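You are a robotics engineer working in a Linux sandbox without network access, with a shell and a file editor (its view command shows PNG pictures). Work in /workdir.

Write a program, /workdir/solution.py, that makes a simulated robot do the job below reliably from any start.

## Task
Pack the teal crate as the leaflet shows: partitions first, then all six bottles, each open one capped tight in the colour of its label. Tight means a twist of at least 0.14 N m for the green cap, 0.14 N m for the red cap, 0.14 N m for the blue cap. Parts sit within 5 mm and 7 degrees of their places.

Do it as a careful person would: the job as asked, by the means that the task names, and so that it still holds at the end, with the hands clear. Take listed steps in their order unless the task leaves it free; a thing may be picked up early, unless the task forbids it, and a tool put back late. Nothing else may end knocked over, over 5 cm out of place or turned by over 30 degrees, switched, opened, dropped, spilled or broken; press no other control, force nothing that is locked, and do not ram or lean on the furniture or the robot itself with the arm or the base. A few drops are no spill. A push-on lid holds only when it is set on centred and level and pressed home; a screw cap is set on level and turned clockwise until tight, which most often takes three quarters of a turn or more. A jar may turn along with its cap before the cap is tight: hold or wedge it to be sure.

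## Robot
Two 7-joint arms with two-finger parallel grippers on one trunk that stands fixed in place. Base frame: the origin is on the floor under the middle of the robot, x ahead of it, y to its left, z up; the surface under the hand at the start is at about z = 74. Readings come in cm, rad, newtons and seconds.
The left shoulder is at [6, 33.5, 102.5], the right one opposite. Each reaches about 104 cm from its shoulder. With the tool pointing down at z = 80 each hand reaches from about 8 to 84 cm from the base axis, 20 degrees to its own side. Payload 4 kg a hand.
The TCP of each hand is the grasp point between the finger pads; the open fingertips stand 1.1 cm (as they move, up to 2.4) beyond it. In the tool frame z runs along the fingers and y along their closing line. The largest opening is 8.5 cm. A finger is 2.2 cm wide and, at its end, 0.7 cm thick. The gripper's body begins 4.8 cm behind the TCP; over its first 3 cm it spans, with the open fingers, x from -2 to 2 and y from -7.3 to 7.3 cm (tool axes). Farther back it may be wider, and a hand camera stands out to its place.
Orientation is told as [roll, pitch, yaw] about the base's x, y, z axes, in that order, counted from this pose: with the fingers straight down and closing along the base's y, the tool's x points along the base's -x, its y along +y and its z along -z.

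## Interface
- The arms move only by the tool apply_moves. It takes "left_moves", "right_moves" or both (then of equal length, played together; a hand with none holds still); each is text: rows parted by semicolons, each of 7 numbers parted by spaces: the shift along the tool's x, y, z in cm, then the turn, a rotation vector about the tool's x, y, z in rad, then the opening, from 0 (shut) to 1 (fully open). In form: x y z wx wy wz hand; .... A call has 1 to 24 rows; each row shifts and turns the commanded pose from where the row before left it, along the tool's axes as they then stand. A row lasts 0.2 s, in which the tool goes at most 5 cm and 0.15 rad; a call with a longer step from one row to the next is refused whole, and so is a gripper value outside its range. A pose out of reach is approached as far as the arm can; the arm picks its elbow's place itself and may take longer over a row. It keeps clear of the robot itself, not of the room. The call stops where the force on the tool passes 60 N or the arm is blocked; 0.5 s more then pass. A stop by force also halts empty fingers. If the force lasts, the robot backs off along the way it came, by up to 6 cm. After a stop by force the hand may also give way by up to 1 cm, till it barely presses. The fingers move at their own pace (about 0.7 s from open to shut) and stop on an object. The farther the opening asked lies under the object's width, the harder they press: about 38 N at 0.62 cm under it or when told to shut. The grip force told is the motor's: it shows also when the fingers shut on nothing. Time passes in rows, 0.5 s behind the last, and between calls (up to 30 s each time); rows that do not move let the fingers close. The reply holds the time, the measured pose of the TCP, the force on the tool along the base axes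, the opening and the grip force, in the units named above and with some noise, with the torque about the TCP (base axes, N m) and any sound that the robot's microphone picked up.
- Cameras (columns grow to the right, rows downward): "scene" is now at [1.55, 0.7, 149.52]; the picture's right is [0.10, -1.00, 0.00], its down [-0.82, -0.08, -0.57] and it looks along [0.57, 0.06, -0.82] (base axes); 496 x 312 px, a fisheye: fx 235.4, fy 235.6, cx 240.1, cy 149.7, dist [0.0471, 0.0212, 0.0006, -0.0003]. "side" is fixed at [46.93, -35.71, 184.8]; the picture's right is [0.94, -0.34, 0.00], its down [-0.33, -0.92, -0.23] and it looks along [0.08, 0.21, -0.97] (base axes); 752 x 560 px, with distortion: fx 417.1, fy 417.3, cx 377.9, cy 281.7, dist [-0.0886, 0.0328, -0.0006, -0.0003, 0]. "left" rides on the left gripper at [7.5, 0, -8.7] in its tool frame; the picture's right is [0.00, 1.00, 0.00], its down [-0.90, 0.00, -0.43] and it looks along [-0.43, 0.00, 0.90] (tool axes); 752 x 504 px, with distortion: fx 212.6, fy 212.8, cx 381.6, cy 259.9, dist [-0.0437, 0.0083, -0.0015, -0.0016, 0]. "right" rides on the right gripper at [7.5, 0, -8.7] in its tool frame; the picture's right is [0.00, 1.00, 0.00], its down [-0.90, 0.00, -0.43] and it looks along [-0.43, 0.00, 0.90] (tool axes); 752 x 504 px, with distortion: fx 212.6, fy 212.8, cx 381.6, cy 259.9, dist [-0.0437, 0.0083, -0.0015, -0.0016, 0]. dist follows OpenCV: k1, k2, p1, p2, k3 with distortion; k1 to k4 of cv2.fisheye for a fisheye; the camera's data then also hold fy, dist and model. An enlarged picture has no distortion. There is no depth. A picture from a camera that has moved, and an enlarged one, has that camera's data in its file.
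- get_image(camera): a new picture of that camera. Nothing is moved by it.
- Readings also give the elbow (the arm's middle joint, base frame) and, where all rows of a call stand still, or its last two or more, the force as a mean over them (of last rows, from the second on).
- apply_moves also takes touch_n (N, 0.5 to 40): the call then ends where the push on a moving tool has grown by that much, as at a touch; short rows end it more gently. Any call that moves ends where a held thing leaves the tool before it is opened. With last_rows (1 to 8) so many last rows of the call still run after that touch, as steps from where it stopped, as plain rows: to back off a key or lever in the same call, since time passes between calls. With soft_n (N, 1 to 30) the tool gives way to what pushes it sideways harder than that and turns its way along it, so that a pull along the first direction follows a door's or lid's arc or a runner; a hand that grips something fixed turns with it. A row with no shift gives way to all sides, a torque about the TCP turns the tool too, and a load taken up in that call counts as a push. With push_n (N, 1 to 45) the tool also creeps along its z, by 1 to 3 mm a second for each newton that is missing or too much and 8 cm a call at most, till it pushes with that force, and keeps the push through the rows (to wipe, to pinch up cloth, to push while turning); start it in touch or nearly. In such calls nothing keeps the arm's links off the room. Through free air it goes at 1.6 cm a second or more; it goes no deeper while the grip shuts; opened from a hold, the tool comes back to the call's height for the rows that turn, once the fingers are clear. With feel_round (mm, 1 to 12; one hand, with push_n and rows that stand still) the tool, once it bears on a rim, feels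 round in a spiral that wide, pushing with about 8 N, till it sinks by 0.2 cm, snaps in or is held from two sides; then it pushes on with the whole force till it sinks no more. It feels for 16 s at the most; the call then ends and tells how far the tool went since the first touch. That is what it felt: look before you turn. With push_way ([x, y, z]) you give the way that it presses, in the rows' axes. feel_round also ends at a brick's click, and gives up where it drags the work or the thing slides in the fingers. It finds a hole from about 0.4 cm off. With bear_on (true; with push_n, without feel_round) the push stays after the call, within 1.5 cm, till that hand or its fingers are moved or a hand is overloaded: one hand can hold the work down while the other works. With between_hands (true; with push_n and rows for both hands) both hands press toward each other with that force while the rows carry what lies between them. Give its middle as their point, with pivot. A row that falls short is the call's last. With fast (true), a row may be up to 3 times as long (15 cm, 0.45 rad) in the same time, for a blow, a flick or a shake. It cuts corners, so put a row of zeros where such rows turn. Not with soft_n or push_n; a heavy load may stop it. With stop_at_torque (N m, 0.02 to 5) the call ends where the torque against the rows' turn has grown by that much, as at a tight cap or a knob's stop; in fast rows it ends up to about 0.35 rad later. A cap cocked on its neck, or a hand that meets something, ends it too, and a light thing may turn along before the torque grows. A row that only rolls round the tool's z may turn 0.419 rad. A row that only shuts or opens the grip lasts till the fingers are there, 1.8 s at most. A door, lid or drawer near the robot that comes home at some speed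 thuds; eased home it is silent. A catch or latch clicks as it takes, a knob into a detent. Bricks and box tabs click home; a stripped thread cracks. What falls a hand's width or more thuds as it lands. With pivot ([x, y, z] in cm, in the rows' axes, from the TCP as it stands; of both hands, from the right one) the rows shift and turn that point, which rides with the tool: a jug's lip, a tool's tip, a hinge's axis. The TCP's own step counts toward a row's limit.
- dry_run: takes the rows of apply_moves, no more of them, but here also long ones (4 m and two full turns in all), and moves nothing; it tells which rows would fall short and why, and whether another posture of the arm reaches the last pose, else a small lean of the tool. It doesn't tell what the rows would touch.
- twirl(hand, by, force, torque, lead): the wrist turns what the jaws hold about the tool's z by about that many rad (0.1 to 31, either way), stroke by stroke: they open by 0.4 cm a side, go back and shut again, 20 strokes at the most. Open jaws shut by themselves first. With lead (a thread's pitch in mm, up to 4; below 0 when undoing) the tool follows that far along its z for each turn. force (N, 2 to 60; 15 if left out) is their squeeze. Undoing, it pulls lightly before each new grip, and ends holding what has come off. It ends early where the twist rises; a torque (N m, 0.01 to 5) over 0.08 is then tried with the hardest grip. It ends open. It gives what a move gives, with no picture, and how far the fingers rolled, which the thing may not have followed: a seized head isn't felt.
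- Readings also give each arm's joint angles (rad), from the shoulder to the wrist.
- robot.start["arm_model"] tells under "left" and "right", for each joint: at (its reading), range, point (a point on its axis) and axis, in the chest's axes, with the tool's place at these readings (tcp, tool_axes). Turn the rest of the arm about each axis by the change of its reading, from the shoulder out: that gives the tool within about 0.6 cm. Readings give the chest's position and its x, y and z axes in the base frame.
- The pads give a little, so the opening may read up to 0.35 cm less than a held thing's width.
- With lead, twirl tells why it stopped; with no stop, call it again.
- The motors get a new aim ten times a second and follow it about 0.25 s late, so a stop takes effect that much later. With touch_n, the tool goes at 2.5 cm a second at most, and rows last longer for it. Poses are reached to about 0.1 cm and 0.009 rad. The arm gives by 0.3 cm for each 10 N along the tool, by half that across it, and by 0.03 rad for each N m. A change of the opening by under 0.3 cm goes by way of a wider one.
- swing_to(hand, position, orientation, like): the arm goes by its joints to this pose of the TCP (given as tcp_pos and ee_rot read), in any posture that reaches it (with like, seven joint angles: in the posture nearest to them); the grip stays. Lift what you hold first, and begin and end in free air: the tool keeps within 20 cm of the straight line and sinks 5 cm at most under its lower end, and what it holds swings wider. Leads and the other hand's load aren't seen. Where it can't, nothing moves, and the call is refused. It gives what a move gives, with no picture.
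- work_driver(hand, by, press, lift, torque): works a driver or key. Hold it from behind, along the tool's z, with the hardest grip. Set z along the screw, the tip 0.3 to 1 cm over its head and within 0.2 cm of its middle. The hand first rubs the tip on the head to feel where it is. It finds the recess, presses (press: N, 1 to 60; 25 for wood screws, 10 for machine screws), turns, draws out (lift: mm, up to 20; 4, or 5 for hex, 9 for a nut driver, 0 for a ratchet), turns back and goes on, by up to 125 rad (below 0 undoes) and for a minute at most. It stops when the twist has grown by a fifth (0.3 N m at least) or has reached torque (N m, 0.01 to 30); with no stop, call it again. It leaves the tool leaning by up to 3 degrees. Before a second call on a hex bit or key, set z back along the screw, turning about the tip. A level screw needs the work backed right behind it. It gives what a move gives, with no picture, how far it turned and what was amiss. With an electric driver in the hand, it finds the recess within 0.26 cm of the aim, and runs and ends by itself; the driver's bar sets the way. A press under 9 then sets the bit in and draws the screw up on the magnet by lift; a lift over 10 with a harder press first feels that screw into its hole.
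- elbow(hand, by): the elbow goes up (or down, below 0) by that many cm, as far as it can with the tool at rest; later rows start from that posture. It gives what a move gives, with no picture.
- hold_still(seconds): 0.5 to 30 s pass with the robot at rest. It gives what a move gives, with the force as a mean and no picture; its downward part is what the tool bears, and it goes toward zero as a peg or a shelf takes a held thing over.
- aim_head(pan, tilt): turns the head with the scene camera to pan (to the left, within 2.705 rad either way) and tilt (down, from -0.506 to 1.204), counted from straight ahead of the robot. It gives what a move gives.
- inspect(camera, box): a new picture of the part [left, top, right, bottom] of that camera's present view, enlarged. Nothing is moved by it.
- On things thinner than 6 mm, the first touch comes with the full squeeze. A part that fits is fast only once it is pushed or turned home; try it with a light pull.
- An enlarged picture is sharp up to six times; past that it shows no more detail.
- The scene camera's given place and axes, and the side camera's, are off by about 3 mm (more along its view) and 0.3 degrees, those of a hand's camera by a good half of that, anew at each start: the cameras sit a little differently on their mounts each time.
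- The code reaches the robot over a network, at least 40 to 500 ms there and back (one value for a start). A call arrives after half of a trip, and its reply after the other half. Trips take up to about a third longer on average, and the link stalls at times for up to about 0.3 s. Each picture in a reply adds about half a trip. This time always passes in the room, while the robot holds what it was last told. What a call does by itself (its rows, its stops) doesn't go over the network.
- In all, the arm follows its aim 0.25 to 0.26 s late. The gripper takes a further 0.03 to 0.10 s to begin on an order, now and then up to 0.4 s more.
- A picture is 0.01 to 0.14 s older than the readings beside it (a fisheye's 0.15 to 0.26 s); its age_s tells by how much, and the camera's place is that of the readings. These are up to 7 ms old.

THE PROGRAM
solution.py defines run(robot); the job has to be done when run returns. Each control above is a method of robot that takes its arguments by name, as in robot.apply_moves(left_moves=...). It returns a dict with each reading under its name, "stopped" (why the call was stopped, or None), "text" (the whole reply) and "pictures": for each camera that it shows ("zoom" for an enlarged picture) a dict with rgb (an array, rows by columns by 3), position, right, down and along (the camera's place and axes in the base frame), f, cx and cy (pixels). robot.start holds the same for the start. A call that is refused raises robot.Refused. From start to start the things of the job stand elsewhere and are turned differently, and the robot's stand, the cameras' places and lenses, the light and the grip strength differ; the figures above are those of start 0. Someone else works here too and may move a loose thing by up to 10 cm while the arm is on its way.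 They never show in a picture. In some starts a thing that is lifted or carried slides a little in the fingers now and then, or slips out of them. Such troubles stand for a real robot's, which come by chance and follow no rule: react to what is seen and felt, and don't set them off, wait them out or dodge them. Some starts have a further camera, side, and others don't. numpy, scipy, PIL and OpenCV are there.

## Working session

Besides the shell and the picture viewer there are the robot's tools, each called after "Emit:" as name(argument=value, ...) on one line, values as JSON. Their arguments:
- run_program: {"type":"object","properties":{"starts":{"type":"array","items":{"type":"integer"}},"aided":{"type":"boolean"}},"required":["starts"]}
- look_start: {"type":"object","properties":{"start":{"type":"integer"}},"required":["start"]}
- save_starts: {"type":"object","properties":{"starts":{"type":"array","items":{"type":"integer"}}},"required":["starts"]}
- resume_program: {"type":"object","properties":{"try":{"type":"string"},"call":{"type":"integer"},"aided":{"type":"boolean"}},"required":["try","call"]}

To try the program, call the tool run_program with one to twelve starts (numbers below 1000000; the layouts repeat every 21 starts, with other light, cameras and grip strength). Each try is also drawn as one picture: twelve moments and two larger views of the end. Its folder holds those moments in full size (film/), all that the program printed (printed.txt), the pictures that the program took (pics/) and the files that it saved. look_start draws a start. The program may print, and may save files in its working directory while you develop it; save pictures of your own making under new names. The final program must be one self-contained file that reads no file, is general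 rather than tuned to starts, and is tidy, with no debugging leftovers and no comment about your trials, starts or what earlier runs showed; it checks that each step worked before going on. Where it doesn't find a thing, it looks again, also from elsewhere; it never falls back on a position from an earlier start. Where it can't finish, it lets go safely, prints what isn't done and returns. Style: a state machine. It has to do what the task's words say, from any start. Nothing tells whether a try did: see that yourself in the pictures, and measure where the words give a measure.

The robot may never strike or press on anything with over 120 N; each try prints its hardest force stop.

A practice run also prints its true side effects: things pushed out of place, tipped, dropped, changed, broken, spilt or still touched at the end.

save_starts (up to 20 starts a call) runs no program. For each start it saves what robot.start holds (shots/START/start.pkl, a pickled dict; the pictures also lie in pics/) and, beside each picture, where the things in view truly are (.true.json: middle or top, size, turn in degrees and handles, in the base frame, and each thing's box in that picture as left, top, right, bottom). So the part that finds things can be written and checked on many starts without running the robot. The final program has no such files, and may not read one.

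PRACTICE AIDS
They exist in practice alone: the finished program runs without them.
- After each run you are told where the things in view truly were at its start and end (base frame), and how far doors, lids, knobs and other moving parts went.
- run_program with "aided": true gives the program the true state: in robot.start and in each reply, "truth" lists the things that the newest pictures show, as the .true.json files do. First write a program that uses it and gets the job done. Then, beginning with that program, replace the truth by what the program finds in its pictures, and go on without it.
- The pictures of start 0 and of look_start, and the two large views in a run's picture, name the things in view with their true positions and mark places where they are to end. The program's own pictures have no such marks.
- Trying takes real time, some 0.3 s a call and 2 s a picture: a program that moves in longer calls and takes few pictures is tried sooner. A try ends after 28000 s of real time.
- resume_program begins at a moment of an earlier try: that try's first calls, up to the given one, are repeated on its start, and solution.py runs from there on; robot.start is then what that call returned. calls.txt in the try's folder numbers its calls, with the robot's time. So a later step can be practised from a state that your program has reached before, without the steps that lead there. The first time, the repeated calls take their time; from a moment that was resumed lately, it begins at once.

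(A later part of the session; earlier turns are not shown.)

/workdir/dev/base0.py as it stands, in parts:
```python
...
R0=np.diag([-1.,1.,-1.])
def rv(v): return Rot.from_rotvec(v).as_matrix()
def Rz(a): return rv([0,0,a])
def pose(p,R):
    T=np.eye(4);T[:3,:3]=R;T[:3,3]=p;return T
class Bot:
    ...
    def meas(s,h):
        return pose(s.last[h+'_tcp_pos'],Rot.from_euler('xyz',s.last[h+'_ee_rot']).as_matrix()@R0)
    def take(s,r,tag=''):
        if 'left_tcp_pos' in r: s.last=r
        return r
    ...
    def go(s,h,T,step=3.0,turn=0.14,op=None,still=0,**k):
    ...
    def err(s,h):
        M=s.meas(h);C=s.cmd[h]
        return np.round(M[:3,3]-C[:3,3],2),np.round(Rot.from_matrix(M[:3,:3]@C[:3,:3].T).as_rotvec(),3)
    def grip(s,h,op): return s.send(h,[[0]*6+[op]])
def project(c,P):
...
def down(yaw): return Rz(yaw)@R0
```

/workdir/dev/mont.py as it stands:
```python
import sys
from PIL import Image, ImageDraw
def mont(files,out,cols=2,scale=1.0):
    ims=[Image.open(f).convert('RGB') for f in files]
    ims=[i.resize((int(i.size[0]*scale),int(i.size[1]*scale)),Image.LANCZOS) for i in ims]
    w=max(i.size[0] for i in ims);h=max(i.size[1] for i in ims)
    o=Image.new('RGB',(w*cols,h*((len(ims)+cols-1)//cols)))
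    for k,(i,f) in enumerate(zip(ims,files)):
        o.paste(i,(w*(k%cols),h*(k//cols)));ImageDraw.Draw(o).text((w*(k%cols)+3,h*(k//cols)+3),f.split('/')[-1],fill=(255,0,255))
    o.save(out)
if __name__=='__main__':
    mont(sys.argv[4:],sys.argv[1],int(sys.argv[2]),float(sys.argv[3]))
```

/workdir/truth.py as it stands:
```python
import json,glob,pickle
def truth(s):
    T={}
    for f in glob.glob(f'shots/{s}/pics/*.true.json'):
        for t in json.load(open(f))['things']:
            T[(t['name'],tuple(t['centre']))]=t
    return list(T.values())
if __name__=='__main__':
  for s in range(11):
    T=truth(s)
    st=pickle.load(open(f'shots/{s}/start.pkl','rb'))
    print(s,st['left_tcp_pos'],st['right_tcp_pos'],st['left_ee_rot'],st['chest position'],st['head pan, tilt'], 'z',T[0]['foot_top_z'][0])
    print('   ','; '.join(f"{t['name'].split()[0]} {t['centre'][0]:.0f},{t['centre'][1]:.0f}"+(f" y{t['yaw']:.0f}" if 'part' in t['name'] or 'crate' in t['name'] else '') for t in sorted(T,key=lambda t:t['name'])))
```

View /workdir/pics/m.png

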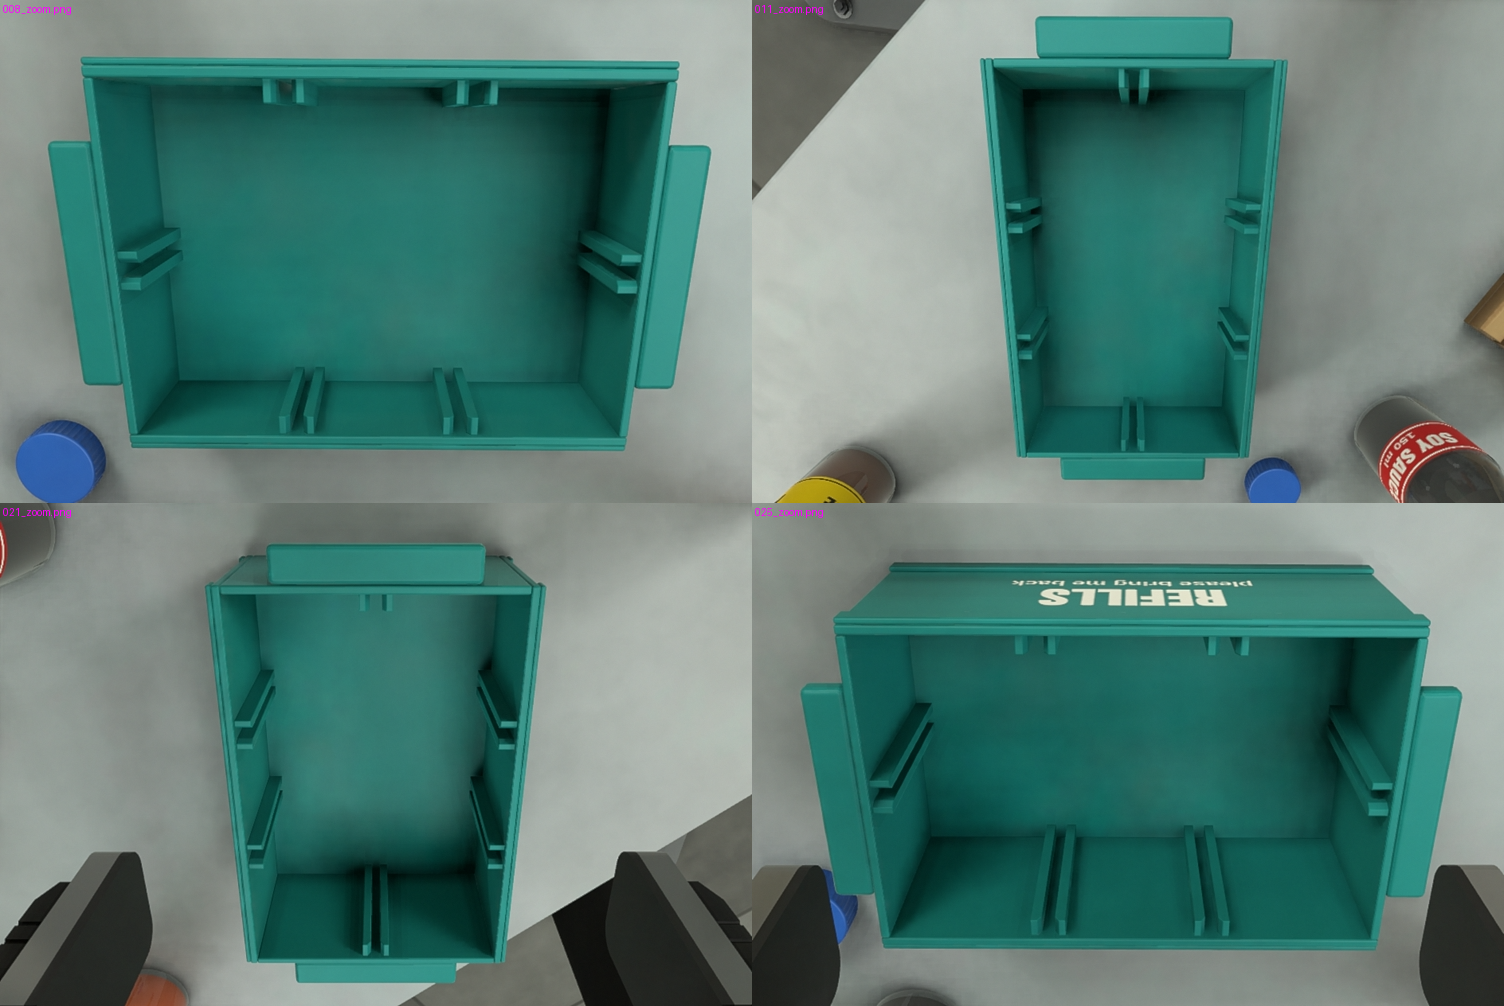

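```bash
cd /workdir/dev; cat > rect.py <<'EOF'
from base0 import *
from PIL import Image, ImageDraw
def rect(pic,C,ax,ay,xr,yr,s=50):
    xs=np.arange(xr[0]*s,xr[1]*s+1)/s;ys=np.arange(yr[0]*s,yr[1]*s+1)[::-1]/s
    X,Y=np.meshgrid(xs,ys)
    P=np.asarray(C)+X.reshape(-1,1)*np.asarray(ax)+Y.reshape(-1,1)*np.asarray(ay)
    uv=project(pic,P).astype(np.float32).reshape(*X.shape,2)
    return cv2.remap(pic['rgb'],uv[...,0],uv[...,1],cv2.INTER_CUBIC)
def grid(im,xr,yr,s=50,st=1):
    im=Image.fromarray(im);d=ImageDraw.Draw(im,'RGBA')
    for x in np.arange(np.ceil(xr[0]/st)*st,xr[1]+1e-6,st):
        u=(x-xr[0])*s;d.line([u,0,u,im.size[1]],fill=(255,0,255,70));d.text((u+2,2),'%g'%round(x,2),fill=(255,255,0))
    for y in np.arange(np.ceil(yr[0]/st)*st,yr[1]+1e-6,st):
        v=(yr[1]-y)*s;d.line([0,v,im.size[0],v],fill=(255,0,255,70));d.text((2,v+2),'%g'%round(y,2),fill=(255,255,0))
    return im
EOF
python3 -c "
from rect import *
o=pickle.load(open('../runs/004_start0/out.pkl','rb'))
a=np.radians(141)
for k in range(7):
    p=o[k]['pic'];T=o[k]['T']
    Rc=np.array([p['right'],p['down'],p['along']]).T
    print(np.round(T[:3,:3].T@(p['position']-T[:3,3]),3),np.round(Rot.from_matrix(T[:3,:3].T@Rc).as_rotvec(),4),p['f'],p['cx'],p['cy'],o[k]['box'],p['rgb'].shape)
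    im=rect(p,[55.8,-3.1,80.8],Rz(a)[:,0],Rz(a)[:,1],(-10,10),(-6.5,6.5),s=70)
    grid(im,(-10,10),(-6.5,6.5),s=70).save(f'../pics/r{k}.png')
print({k:(type(v)) for k,v in p.items()})
"
```

```text
[ 7.537  0.077 -8.685] [-0.35   -0.3505  1.543 ] 509.8 366.2 439.9 [292, 82, 478, 286] (503, 752, 3)
[ 7.453  0.038 -8.725] [-0.3501 -0.3497  1.5448] 833.9 381.0 518.5 [286, 138, 474, 248] (503, 752, 3)
[ 7.557  0.033 -8.678] [-0.35   -0.3476  1.5412] 585.4 382.4 456.0 [317, 98, 441, 277] (503, 752, 3)
[ 7.453 -0.014 -8.655] [-0.3499 -0.3505  1.545 ] 533.5 381.5 449.7 [281, 86, 477, 281] (503, 752, 3)
[ 7.495 -0.028 -8.67 ] [-0.3484 -0.3515  1.5415] 585.2 376.8 458.7 [319, 97, 443, 276] (503, 752, 3)
[ 7.459 -0.079 -8.663] [-0.3463 -0.3489  1.5415] 650.3 378.8 255.5 [317, 177, 444, 340] (503, 752, 3)
[ 7.487e+00 -6.000e-03 -8.715e+00] [-0.3504 -0.3481  1.5415] 831.3 377.4 242.8 [286, 207, 476, 317] (503, 752, 3)
{'position': <class 'numpy.ndarray'>, 'right': <class 'numpy.ndarray'>, 'down': <class 'numpy.ndarray'>, 'along': <class 'numpy.ndarray'>, 'f': <class 'float'>, 'cx': <class 'float'>, 'cy': <class 'float'>, 'age_s': <class 'float'>, 'rgb': <class 'numpy.ndarray'>}
```

View /workdir/pics/r1.png

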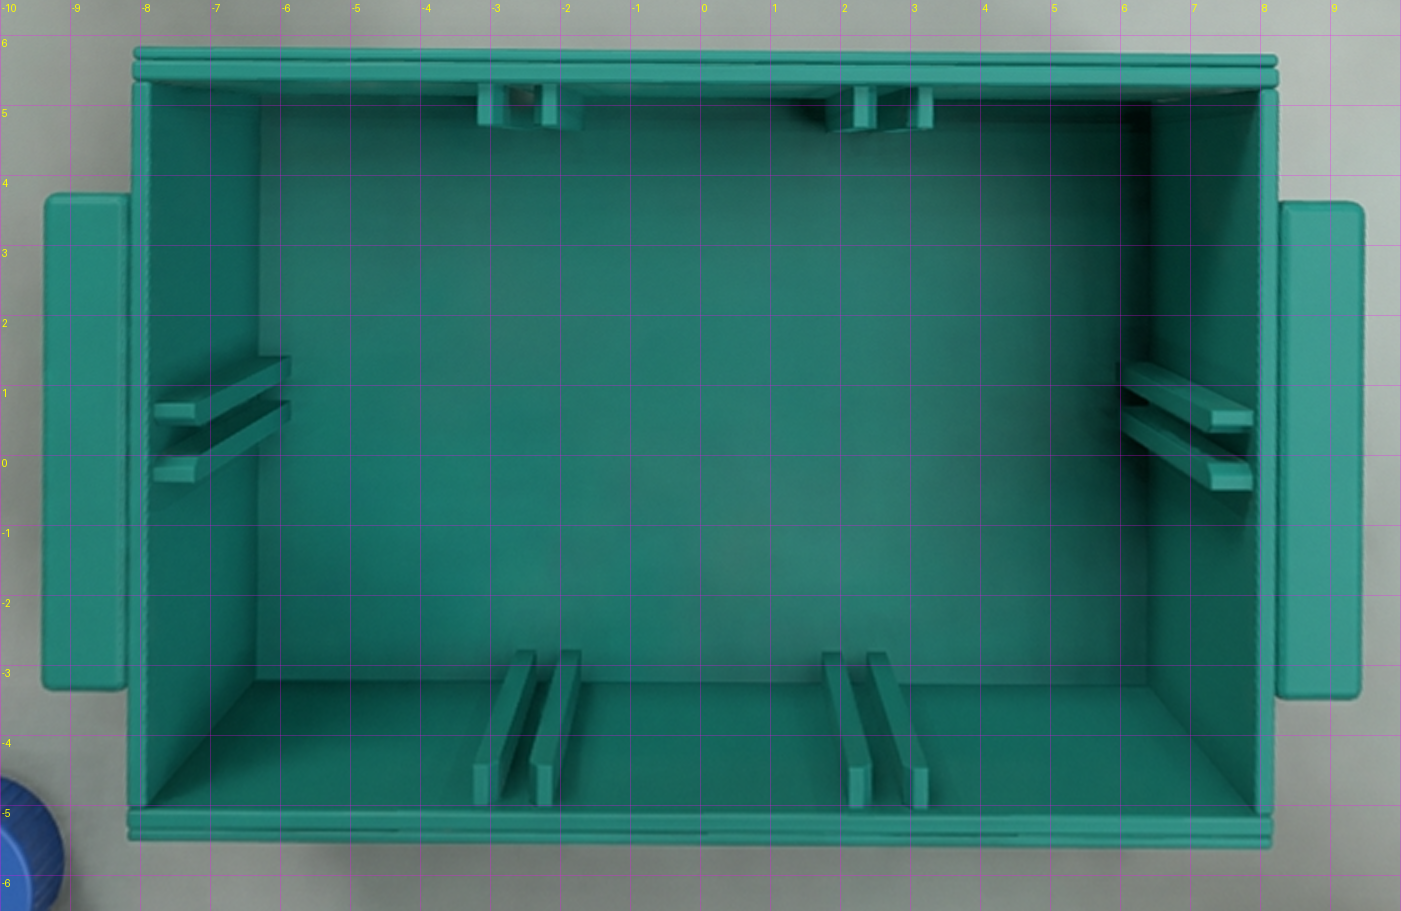

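```bash
cd /workdir/dev; cat >> base0.py <<'EOF'
def box(c,s,yaw=0): return np.array([np.asarray(c)+Rz(yaw)@[x*s[0]/2,y*s[1]/2,z*s[2]/2] for x in(-1,1) for y in(-1,1) for z in(-1,1)])
CAMR=np.array([[0,-0.9026,-0.4305],[1,0,0],[0,-0.4305,0.9026]])
def camof(b,h):
    T=b.meas(h);R=T[:3,:3]@CAMR;c=dict(b.r.start['pictures'][h]);c.update(position=T[:3,3]+T[:3,:3]@[7.5,0,-8.7],right=R[:,0],down=R[:,1],along=R[:,2]);return c
OUT=[]
def zoom(b,h,P,pad=3,tag=''):
    uv=project(camof(b,h),P);lo=uv.min(0)-pad;hi=uv.max(0)+pad
    bx=[int(max(lo[0],0)),int(max(lo[1],0)),int(min(hi[0],751)),int(min(hi[1],503))]
    z=b.r.inspect(camera=h,box=bx)
    OUT.append(dict(h=h,T=b.meas(h),pic=z['pictures']['zoom'],box=bx,tag=tag,w=b.last[h+'_grip_width']))
    pickle.dump(OUT,open('out.pkl','wb'))
    return z['pictures']['zoom']
def lean(yaw,t): return Rz(yaw)@rv([0,-t,0])@R0
def hold(b,s=0.5): return b.take(b.r.hold_still(seconds=s))
EOF
cat base0.py > ../solution.py; cat >> ../solution.py <<'EOF'
def run(robot):
    b=Bot(robot)
    h='right'
    b.go(h,pose([50,-50,90],lean(0,1.0)))
    for k in range(4):
        print(b.err(h));hold(b)
    b.go(h,pose([56,-50,86],lean(0,1.0)));hold(b)
    zoom(b,h,box([68.8,-50.3,81],[5,5,14.5]),tag='oil')
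    zoom(b,h,box([68.8,-50.3,86],[4,4,5]),tag='oilneck')
    zoom(b,h,box([62.3,-44.9,74.8],[4,4,2]),tag='cap')
    b.go(h,pose([42,-24.5,88],lean(0,1.0)));hold(b)
    zoom(b,h,box([54.9,-24.5,81],[5,5,14.5]),tag='fish')
    zoom(b,h,box([54.9,-24.5,86],[4,4,5]),tag='fishneck')
    b.go(h,pose([45,-35,100],down(0)))
    b.go(h,pose([70,-50.3,94],down(0)));hold(b)
    zoom(b,h,box([68.8,-50.3,81],[5,5,14.5]),tag='oiltop')
    zoom(b,h,box([68.8,-50.3,87],[3.5,3.5,3]),tag='oiltop')
    b.go(h,pose([45,-15,105],lean(1.57,0.8)))
    h='left'
    b.go(h,pose([69,18,94],down(0.35)));hold(b)
    zoom(b,h,box([72,19,77],[17,11,7],-1.22),tag='holder')
    b.go(h,pose([70,18,94],down(1.92)));hold(b)
    zoom(b,h,box([72,19,77],[17,11,7],-1.22),tag='holder')
    b.go(h,pose([45,12,105],down(1.57)))
    b.grip(h,0.4);hold(b)
    zoom(b,'right',box([45,12,113],[16,10,24]),tag='gripper')
    print(b.last['text'])
    b.go(h,pose([45,12,105],down(0)));hold(b)
    zoom(b,'right',box([45,12,117],[22,10,32]),tag='gripper')
    print(b.last['text'])
EOF
```

```text
(no output)
```

Emit:
run_program(starts=[0])

```text
start 0: the program ran to its end; ended at 45 s after 33 calls; force stops 0; side effects: none; picture: runs/005_start0/film.png
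truly, at the start (base frame, cm): refill crate middle [55.8, -3.1, 77.4], turned 141.0 degrees; long partition middle [75.5, 20.3, 77.6], turned -70.0 degrees; short partition middle [67.7, 19.6, 77.6], turned -70.0 degrees; short partition middle [72.6, 17.1, 77.6], turned -70.0 degrees; ketchup bottle middle [60.2, 41.1, 81.2], turned 128.0 degrees; fish sauce bottle middle [54.9, -24.5, 81.2], turned 137.0 degrees; chilli sauce bottle middle [51.1, 17.9, 81.2], turned -31.0 degrees; vinegar bottle middle [84.9, -32.2, 81.0], turned -37.0 degrees; soy sauce bottle middle [73.0, 2.9, 81.0], turned -70.0 degrees; cooking oil bottle middle [68.8, -50.3, 81.0], turned 22.0 degrees; green cap middle [62.3, -44.9, 74.8], turned -9.0 degrees; red cap middle [49.7, -37.0, 74.8], turned 55.0 degrees; blue cap middle [71.3, -4.7, 74.8], turned -30.0 degrees; partition holder middle [72.0, 19.0, 75.0], turned -70.0 degrees
truly, at the end (base frame, cm): refill crate middle [55.8, -3.1, 77.4], turned 141.0 degrees; long partition middle [75.5, 20.3, 77.6], turned -70.0 degrees; short partition middle [67.7, 19.6, 77.6], turned -70.0 degrees; short partition middle [72.6, 17.1, 77.6], turned -70.0 degrees; ketchup bottle middle [60.2, 41.1, 81.2], turned 128.0 degrees; fish sauce bottle middle [54.9, -24.5, 81.2], turned 137.0 degrees; chilli sauce bottle middle [51.1, 17.9, 81.2], turned -31.0 degrees; vinegar bottle middle [84.9, -32.2, 81.0], turned -37.0 degrees; soy sauce bottle middle [73.0, 2.9, 81.0], turned -70.0 degrees; cooking oil bottle middle [68.8, -50.3, 81.0], turned 22.0 degrees; green cap middle [62.3, -44.9, 74.8], turned -9.0 degrees; red cap middle [49.7, -37.0, 74.8], turned 55.0 degrees; blue cap middle [71.3, -4.7, 74.8], turned -30.0 degrees; partition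 holder middle [72.0, 19.0, 75.0], turned -70.0 degrees
(array([-0.15,  0.01, -0.28]), array([ 0.002, -0.002, -0.001]))
(array([-0.14,  0.04, -0.28]), array([-0.   , -0.002, -0.004]))
(array([-0.14,  0.04, -0.28]), array([-0.   , -0.002, -0.004]))
(array([-0.14,  0.04, -0.28]), array([ 0.001, -0.002, -0.002]))
time_s: 40.0
left_tcp_pos: [44.89, 12.02, 104.93]
left_ee_rot: [0.002, 0.003, 1.57]
left_ft_force: [0.7, -0.4, 0.2]
left_mean force: [0.11, -0.03, 0.26]
left_torque: [0.0, 0.0, 0.05]
left_grip_width: 3.4
left_gripper_force: 0.0
left_joint angles: [0.358, 0.333, -0.187, 1.449, 0.059, 1.365, 1.023]
left_elbow: [18.97, 28.61, 141.98]
right_tcp_pos: [37.79, -23.42, 107.76]
right_ee_rot: [0.0, -0.803, 1.576]
right_ft_force: [0.3, 0.7, 0.5]
right_mean force: [-0.16, 0.21, 0.12]
right_torque: [0.0, -0.02, -0.01]
right_grip_width: 8.51
right_gripper_force: 0.0
right_joint angles: [-0.565, 1.632, -2.843, 1.897, 1.018, 1.951, 3.065]
right_elbow: [40.8, -56.94, 99.95]
chest position: [0.0, 0.01, 102.49]
chest axes: [[1.0, 0.0, 0.0], [0.0, 1.0, 0.0], [0.0, 0.0, 1.0]]
head pan, tilt: [0.099, 0.963]
time_s: 44.5
left_tcp_pos: [45.0, 12.02, 105.05]
left_ee_rot: [-0.004, -0.003, -0.002]
left_ft_force: [-0.5, -0.1, 0.0]
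left_mean force: [-0.22, -0.24, -0.06]
left_torque: [-0.01, 0.0, 0.03]
left_grip_width: 3.4
left_gripper_force: 0.0
left_joint angles: [0.14, 0.37, -0.511, 1.438, 0.18, 1.375, 2.485]
left_elbow: [20.96, 31.23, 141.72]
right_tcp_pos: [37.79, -23.42, 107.77]
right_ee_rot: [0.0, -0.803, 1.576]
right_ft_force: [-0.2, 0.4, -0.4]
right_mean force: [0.03, 0.0, 0.15]
right_torque: [0.0, -0.04, -0.03]
right_grip_width: 8.51
right_gripper_force: 0.1
right_joint angles: [-0.565, 1.632, -2.843, 1.897, 1.018, 1.951, 3.065]
right_elbow: [40.8, -56.94, 99.95]
chest position: [0.0, 0.01, 102.49]
chest axes: [[1.0, 0.0, 0.0], [0.0, 1.0, 0.0], [0.0, 0.0, 1.0]]
head pan, tilt: [0.099, 0.963]
```

```bash
cd /workdir; ls runs/005_start0/pics/*zoom.png; python3 dev/mont.py pics/m.png 2 1 $(ls runs/005_start0/pics/*zoom.png | head -6); python3 dev/mont.py pics/m2.png 2 1 $(ls runs/005_start0/pics/*zoom.png | tail -5)
```

```text
runs/005_start0/pics/010_zoom.png
runs/005_start0/pics/011_zoom.png
runs/005_start0/pics/012_zoom.png
runs/005_start0/pics/015_zoom.png
runs/005_start0/pics/016_zoom.png
runs/005_start0/pics/021_zoom.png
runs/005_start0/pics/022_zoom.png
runs/005_start0/pics/027_zoom.png
runs/005_start0/pics/031_zoom.png
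runs/005_start0/pics/036_zoom.png
runs/005_start0/pics/040_zoom.png
```

View /workdir/pics/m.png

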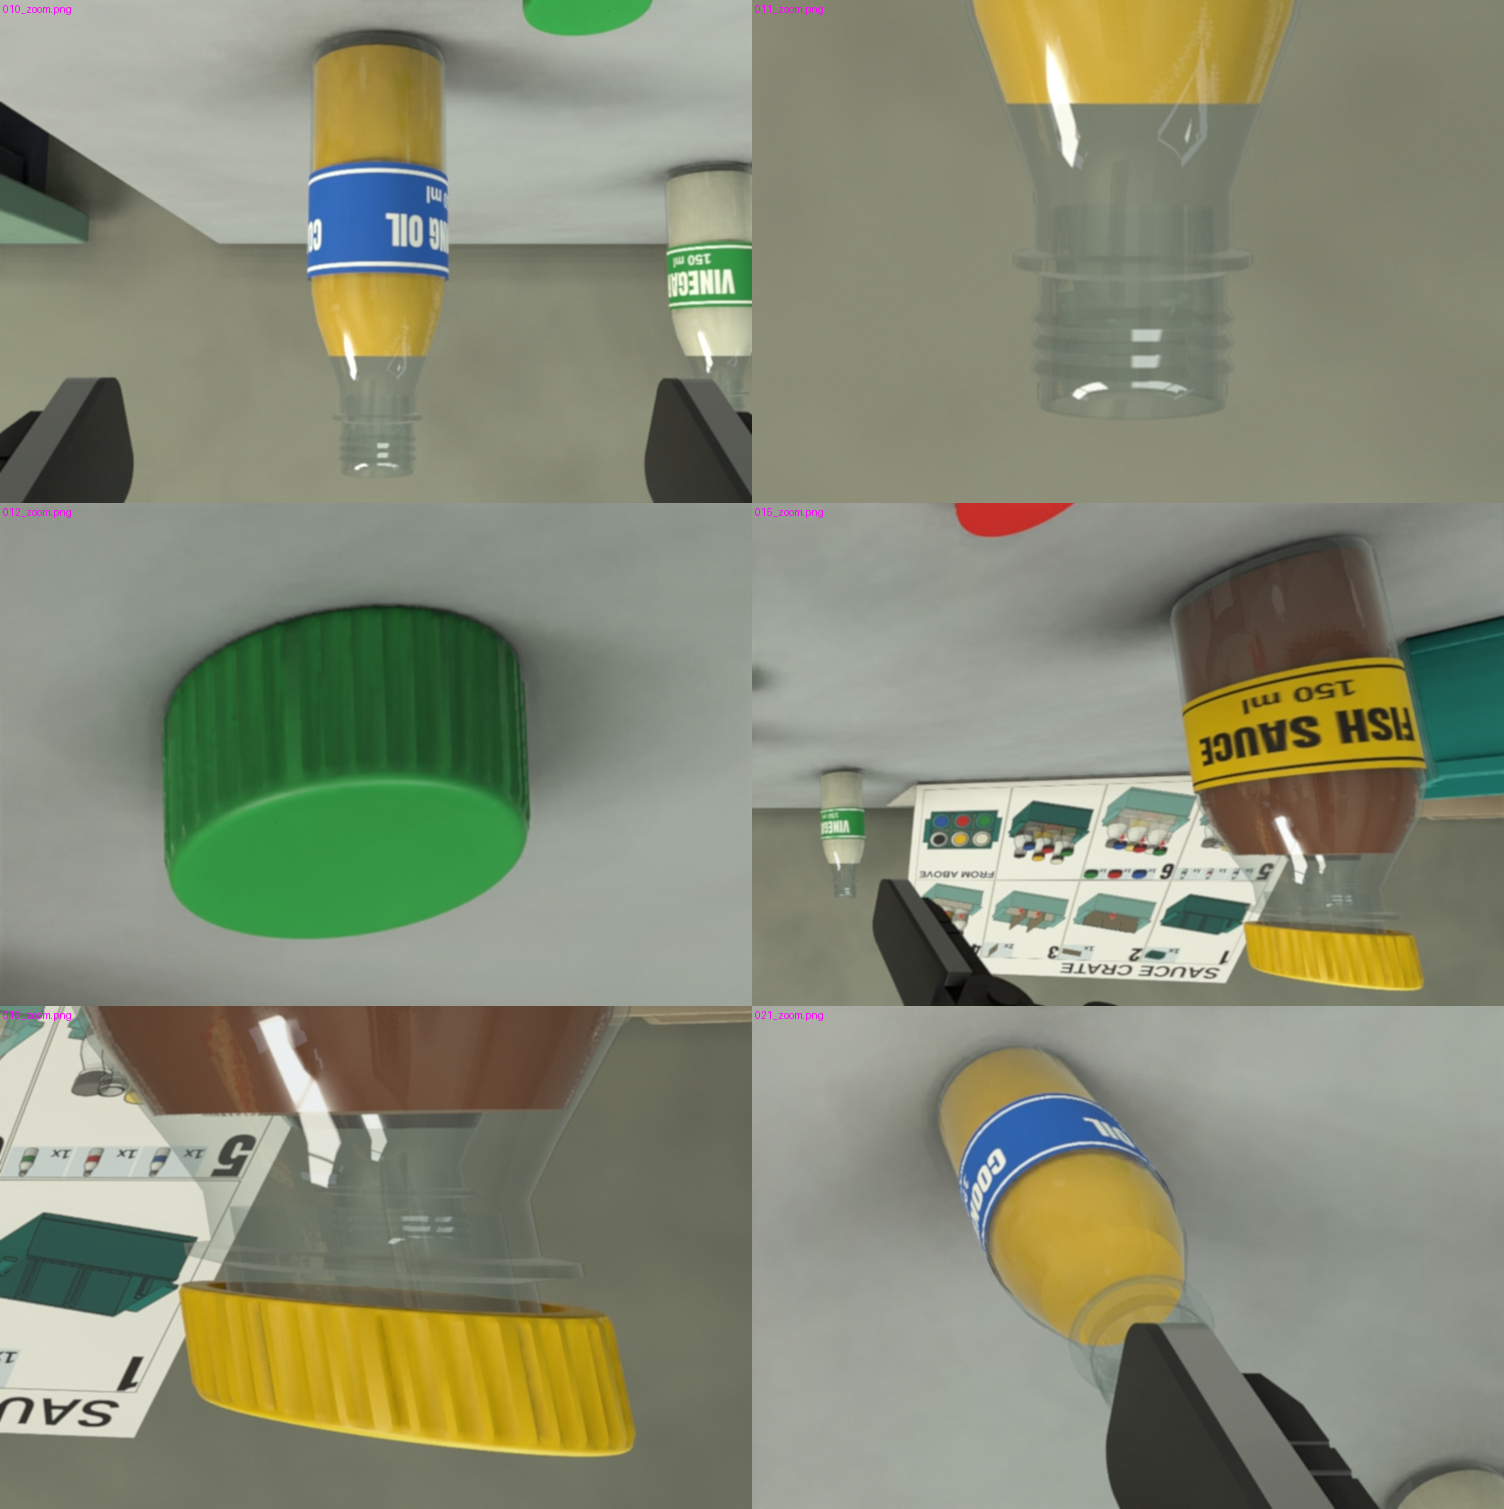

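View /workdir/pics/m2.png

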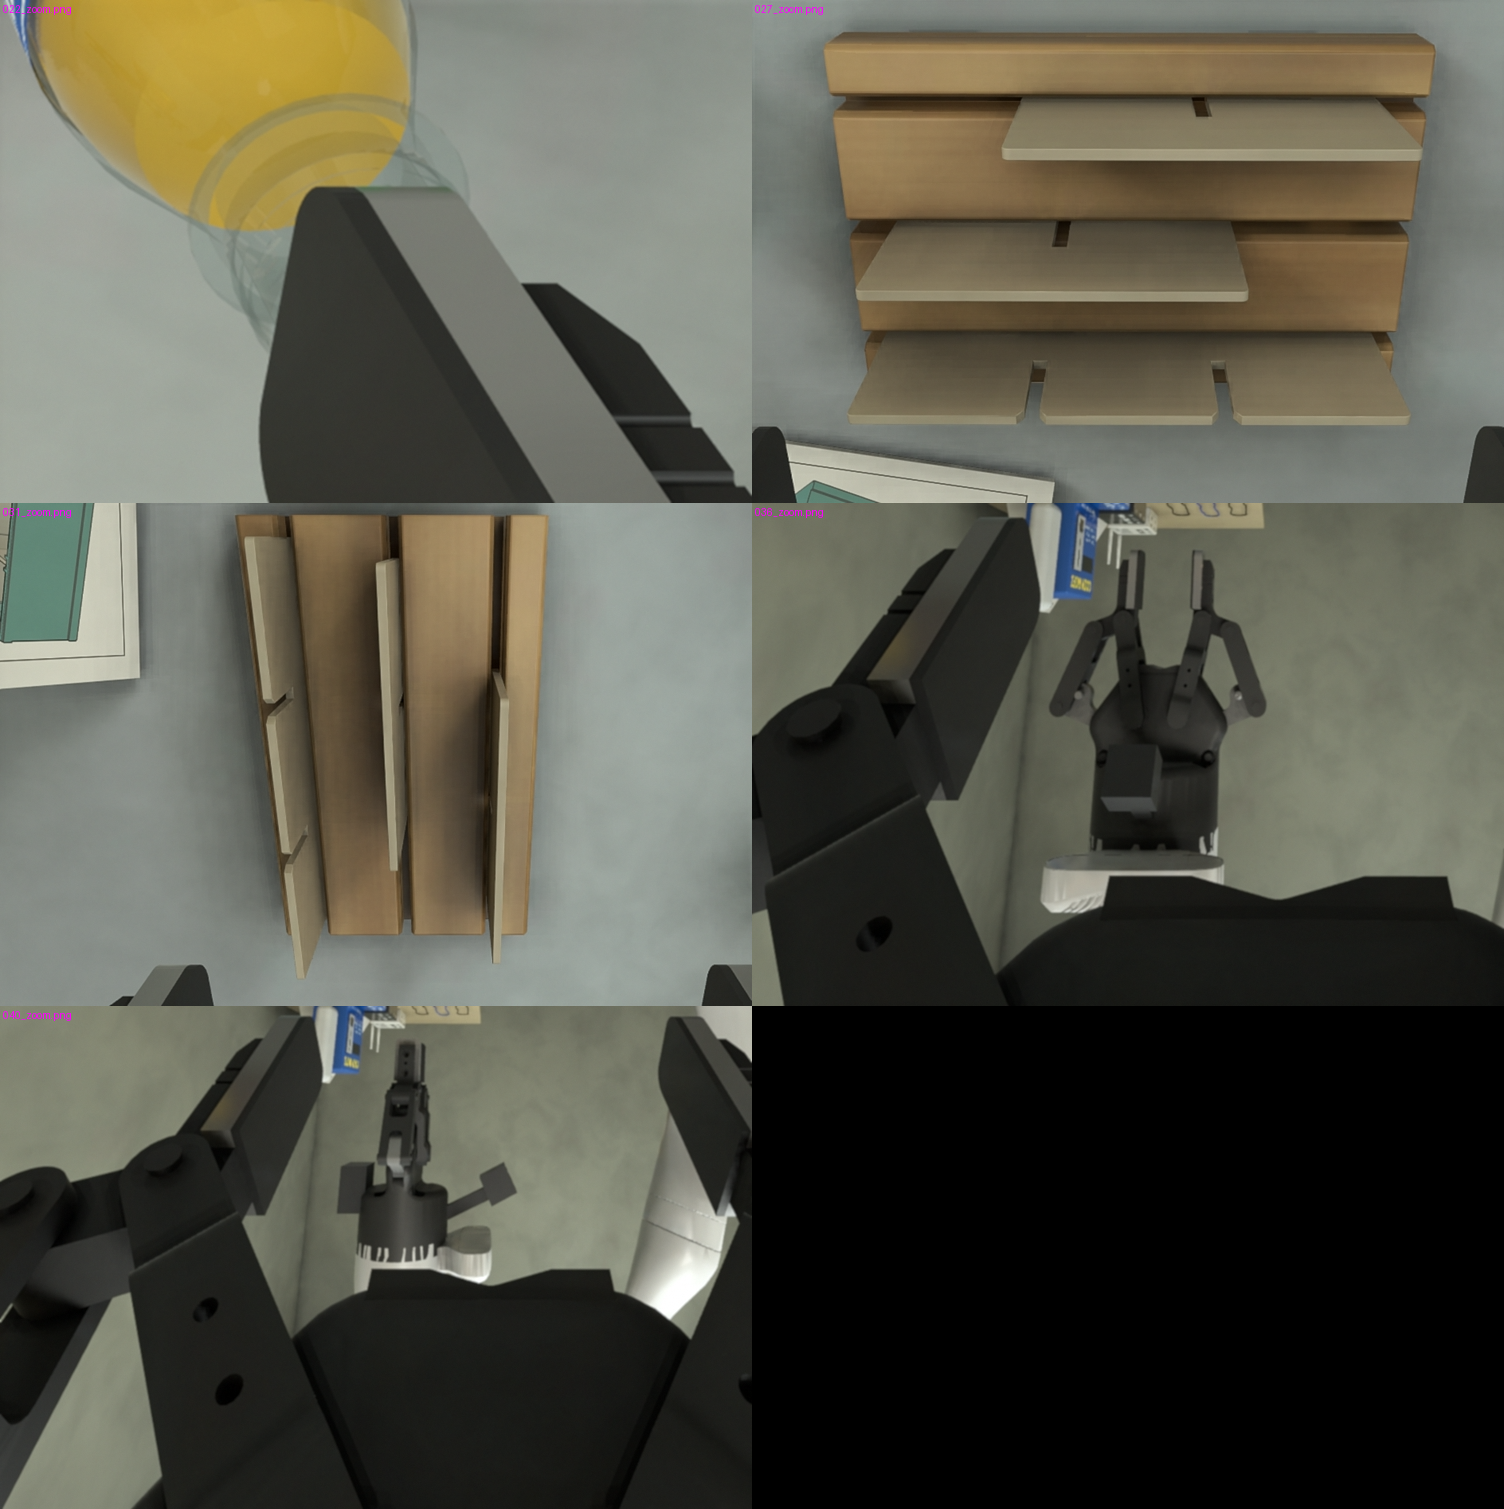

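```bash
cd /workdir/dev; python3 -c "
from rect import *
o=pickle.load(open('../runs/005_start0/out.pkl','rb'))
for x in o: print(x['tag'],np.round(x['T'][:3,3],2),np.round(Rot.from_matrix(x['T'][:3,:3]@R0).as_euler('xyz'),3), x['pic']['position'])
im=grid(rect(o[0]['pic'],[68.8,-50.3,74],[0,1,0],[0,0,1],(-3,3),(-1,15),s=55),(-3,3),(-1,15),s=55)
im2=grid(rect(o[1]['pic'],[68.8,-50.3,74],[0,1,0],[0,0,1],(-2.5,2.5),(9,15),s=140),(-2.5,2.5),(9,15),s=140,st=0.5)
a=np.radians(-70)
W=Image.new('RGB',(1100,900));W.paste(im,(0,0));W.paste(im2,(350,0));W.save('../pics/m.png')
im=grid(rect(o[7]['pic'],[75.5,20.3,74.6],Rz(a)[:,0],[0,0,1],(-9,9),(0,7),s=60),(-9,9),(0,7),s=60)
im2=grid(rect(o[7]['pic'],[72.6,17.1,74.6],Rz(a)[:,0],[0,0,1],(-9,9),(0,7),s=60),(-9,9),(0,7),s=60)
im3=grid(rect(o[8]['pic'],[72,19,76],Rz(a)[:,0],Rz(a)[:,1],(-9,9),(-6,6),s=60),(-9,9),(-6,6),s=60)
W=Image.new('RGB',(1100,1570));W.paste(im,(0,0));W.paste(im2,(0,420));W.paste(im3,(0,840));W.save('../pics/m2.png')
im=grid(rect(o[9]['pic'],o[9]['T'][:3,3]*0+[44.89,12.02,104.93],[1,0,0],[0,0,1],(-9,9),(-4,22),s=30),(-9,9),(-4,22),s=30)
im2=grid(rect(o[10]['pic'],o[9]['T'][:3,3]*0+[45,12.02,105.05],[1,0,0],[0,0,1],(-12,9),(-4,22),s=30),(-12,9),(-4,22),s=30)
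W=Image.new('RGB',(1200,790));W.paste(im,(0,0));W.paste(im2,(550,0));W=W.point(lambda v:int(255*(v/255)**0.6));W.save('../pics/m3.png')
"
cd ..; python3 - <<'EOF'
import sys;sys.path.insert(0,'dev')
from base0 import *
from truth import truth
for s in range(11):
    T=truth(s);H=[t for t in T if 'holder' in t['name']][0]
    print(s,[(t['name'][0],np.round(Rz(-np.radians(H['yaw']))@(np.array(t['centre'])-H['centre']),1).tolist(),t['yaw']-H['yaw']) for t in T if t['name'].endswith('partition')])
EOF
```

```text
oil [ 55.71 -49.96  85.94] [ 0.002 -1.002 -0.004] [ 44.36 -49.9   84.37]
oilneck [ 55.71 -49.96  85.94] [ 0.002 -1.002 -0.004] [ 44.36 -49.9   84.37]
cap [ 55.71 -49.96  85.94] [ 0.002 -1.002 -0.004] [ 44.36 -49.9   84.37]
fish [ 52.65 -44.09  86.33] [ 0.007 -1.    -0.004] [ 41.3  -44.09  84.8 ]
fishneck [ 52.65 -44.09  86.33] [ 0.007 -1.    -0.004] [ 41.31 -44.09  84.8 ]
oiltop [ 62.88 -59.1   96.84] [ 0.004  0.001 -0.   ] [ 55.45 -59.11 105.61]
oiltop [ 62.88 -59.1   96.84] [ 0.004  0.001 -0.   ] [ 55.45 -59.11 105.61]
holder [68.87 17.89 93.9 ] [-0.002 -0.002  0.351] [ 61.81  15.42 102.57]
holder [69.96 17.95 94.05] [0.004 0.    1.922] [ 72.6   10.99 102.75]
gripper [ 37.79 -23.42 107.76] [-0.    -0.803  1.576] [ 37.86 -34.89 108.46]
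gripper [ 37.79 -23.42 107.77] [-0.    -0.803  1.576] [ 37.86 -34.89 108.46]
0 [('l', [-0.0, 3.7, 2.6], 0.0), ('s', [-2.0, -3.8, 2.6], 0.0), ('s', [2.0, -0.1, 2.6], 0.0)]
1 [('l', [-0.0, 3.8, 2.6], 0.0), ('s', [-1.9, -3.8, 2.6], 0.0), ('s', [2.0, -0.0, 2.6], 0.0)]
2 [('l', [-0.0, 3.8, 2.6], 0.0), ('s', [-2.0, -3.8, 2.6], 0.0), ('s', [2.0, -0.0, 2.6], 0.0)]
3 [('l', [-0.0, 3.8, 2.6], 0.0), ('s', [-2.0, -3.8, 2.6], 0.0), ('s', [2.0, 0.1, 2.6], 0.0)]
4 [('l', [0.1, 3.7, 2.6], 0.0), ('s', [-2.0, -3.8, 2.6], 0.0), ('s', [2.0, -0.1, 2.6], 0.0)]
5 [('l', [-0.0, 3.8, 2.6], 0.0), ('s', [-2.0, -3.8, 2.6], 0.0), ('s', [2.0, 0.0, 2.6], 0.0)]
6 [('l', [0.0, 3.8, 2.6], 0.0), ('s', [-2.0, -3.8, 2.6], 0.0), ('s', [2.0, 0.0, 2.6], 0.0)]
7 [('l', [-0.0, 3.8, 2.6], 0.0), ('s', [-2.0, -3.8, 2.6], 0.0), ('s', [2.0, -0.0, 2.6], 0.0)]
8 [('l', [0.1, 3.8, 2.6], 0.0), ('s', [-2.0, -3.9, 2.6], 0.0), ('s', [2.0, -0.1, 2.6], 0.0)]
9 [('l', [-0.0, 3.8, 2.6], 0.0), ('s', [-1.9, -3.8, 2.6], 0.0), ('s', [2.0, -0.0, 2.6], 0.0)]
10 [('l', [0.0, 3.8, 2.6], 0.0), ('s', [-2.0, -3.8, 2.6], 0.0), ('s', [2.0, 0.0, 2.6], 0.0)]
```

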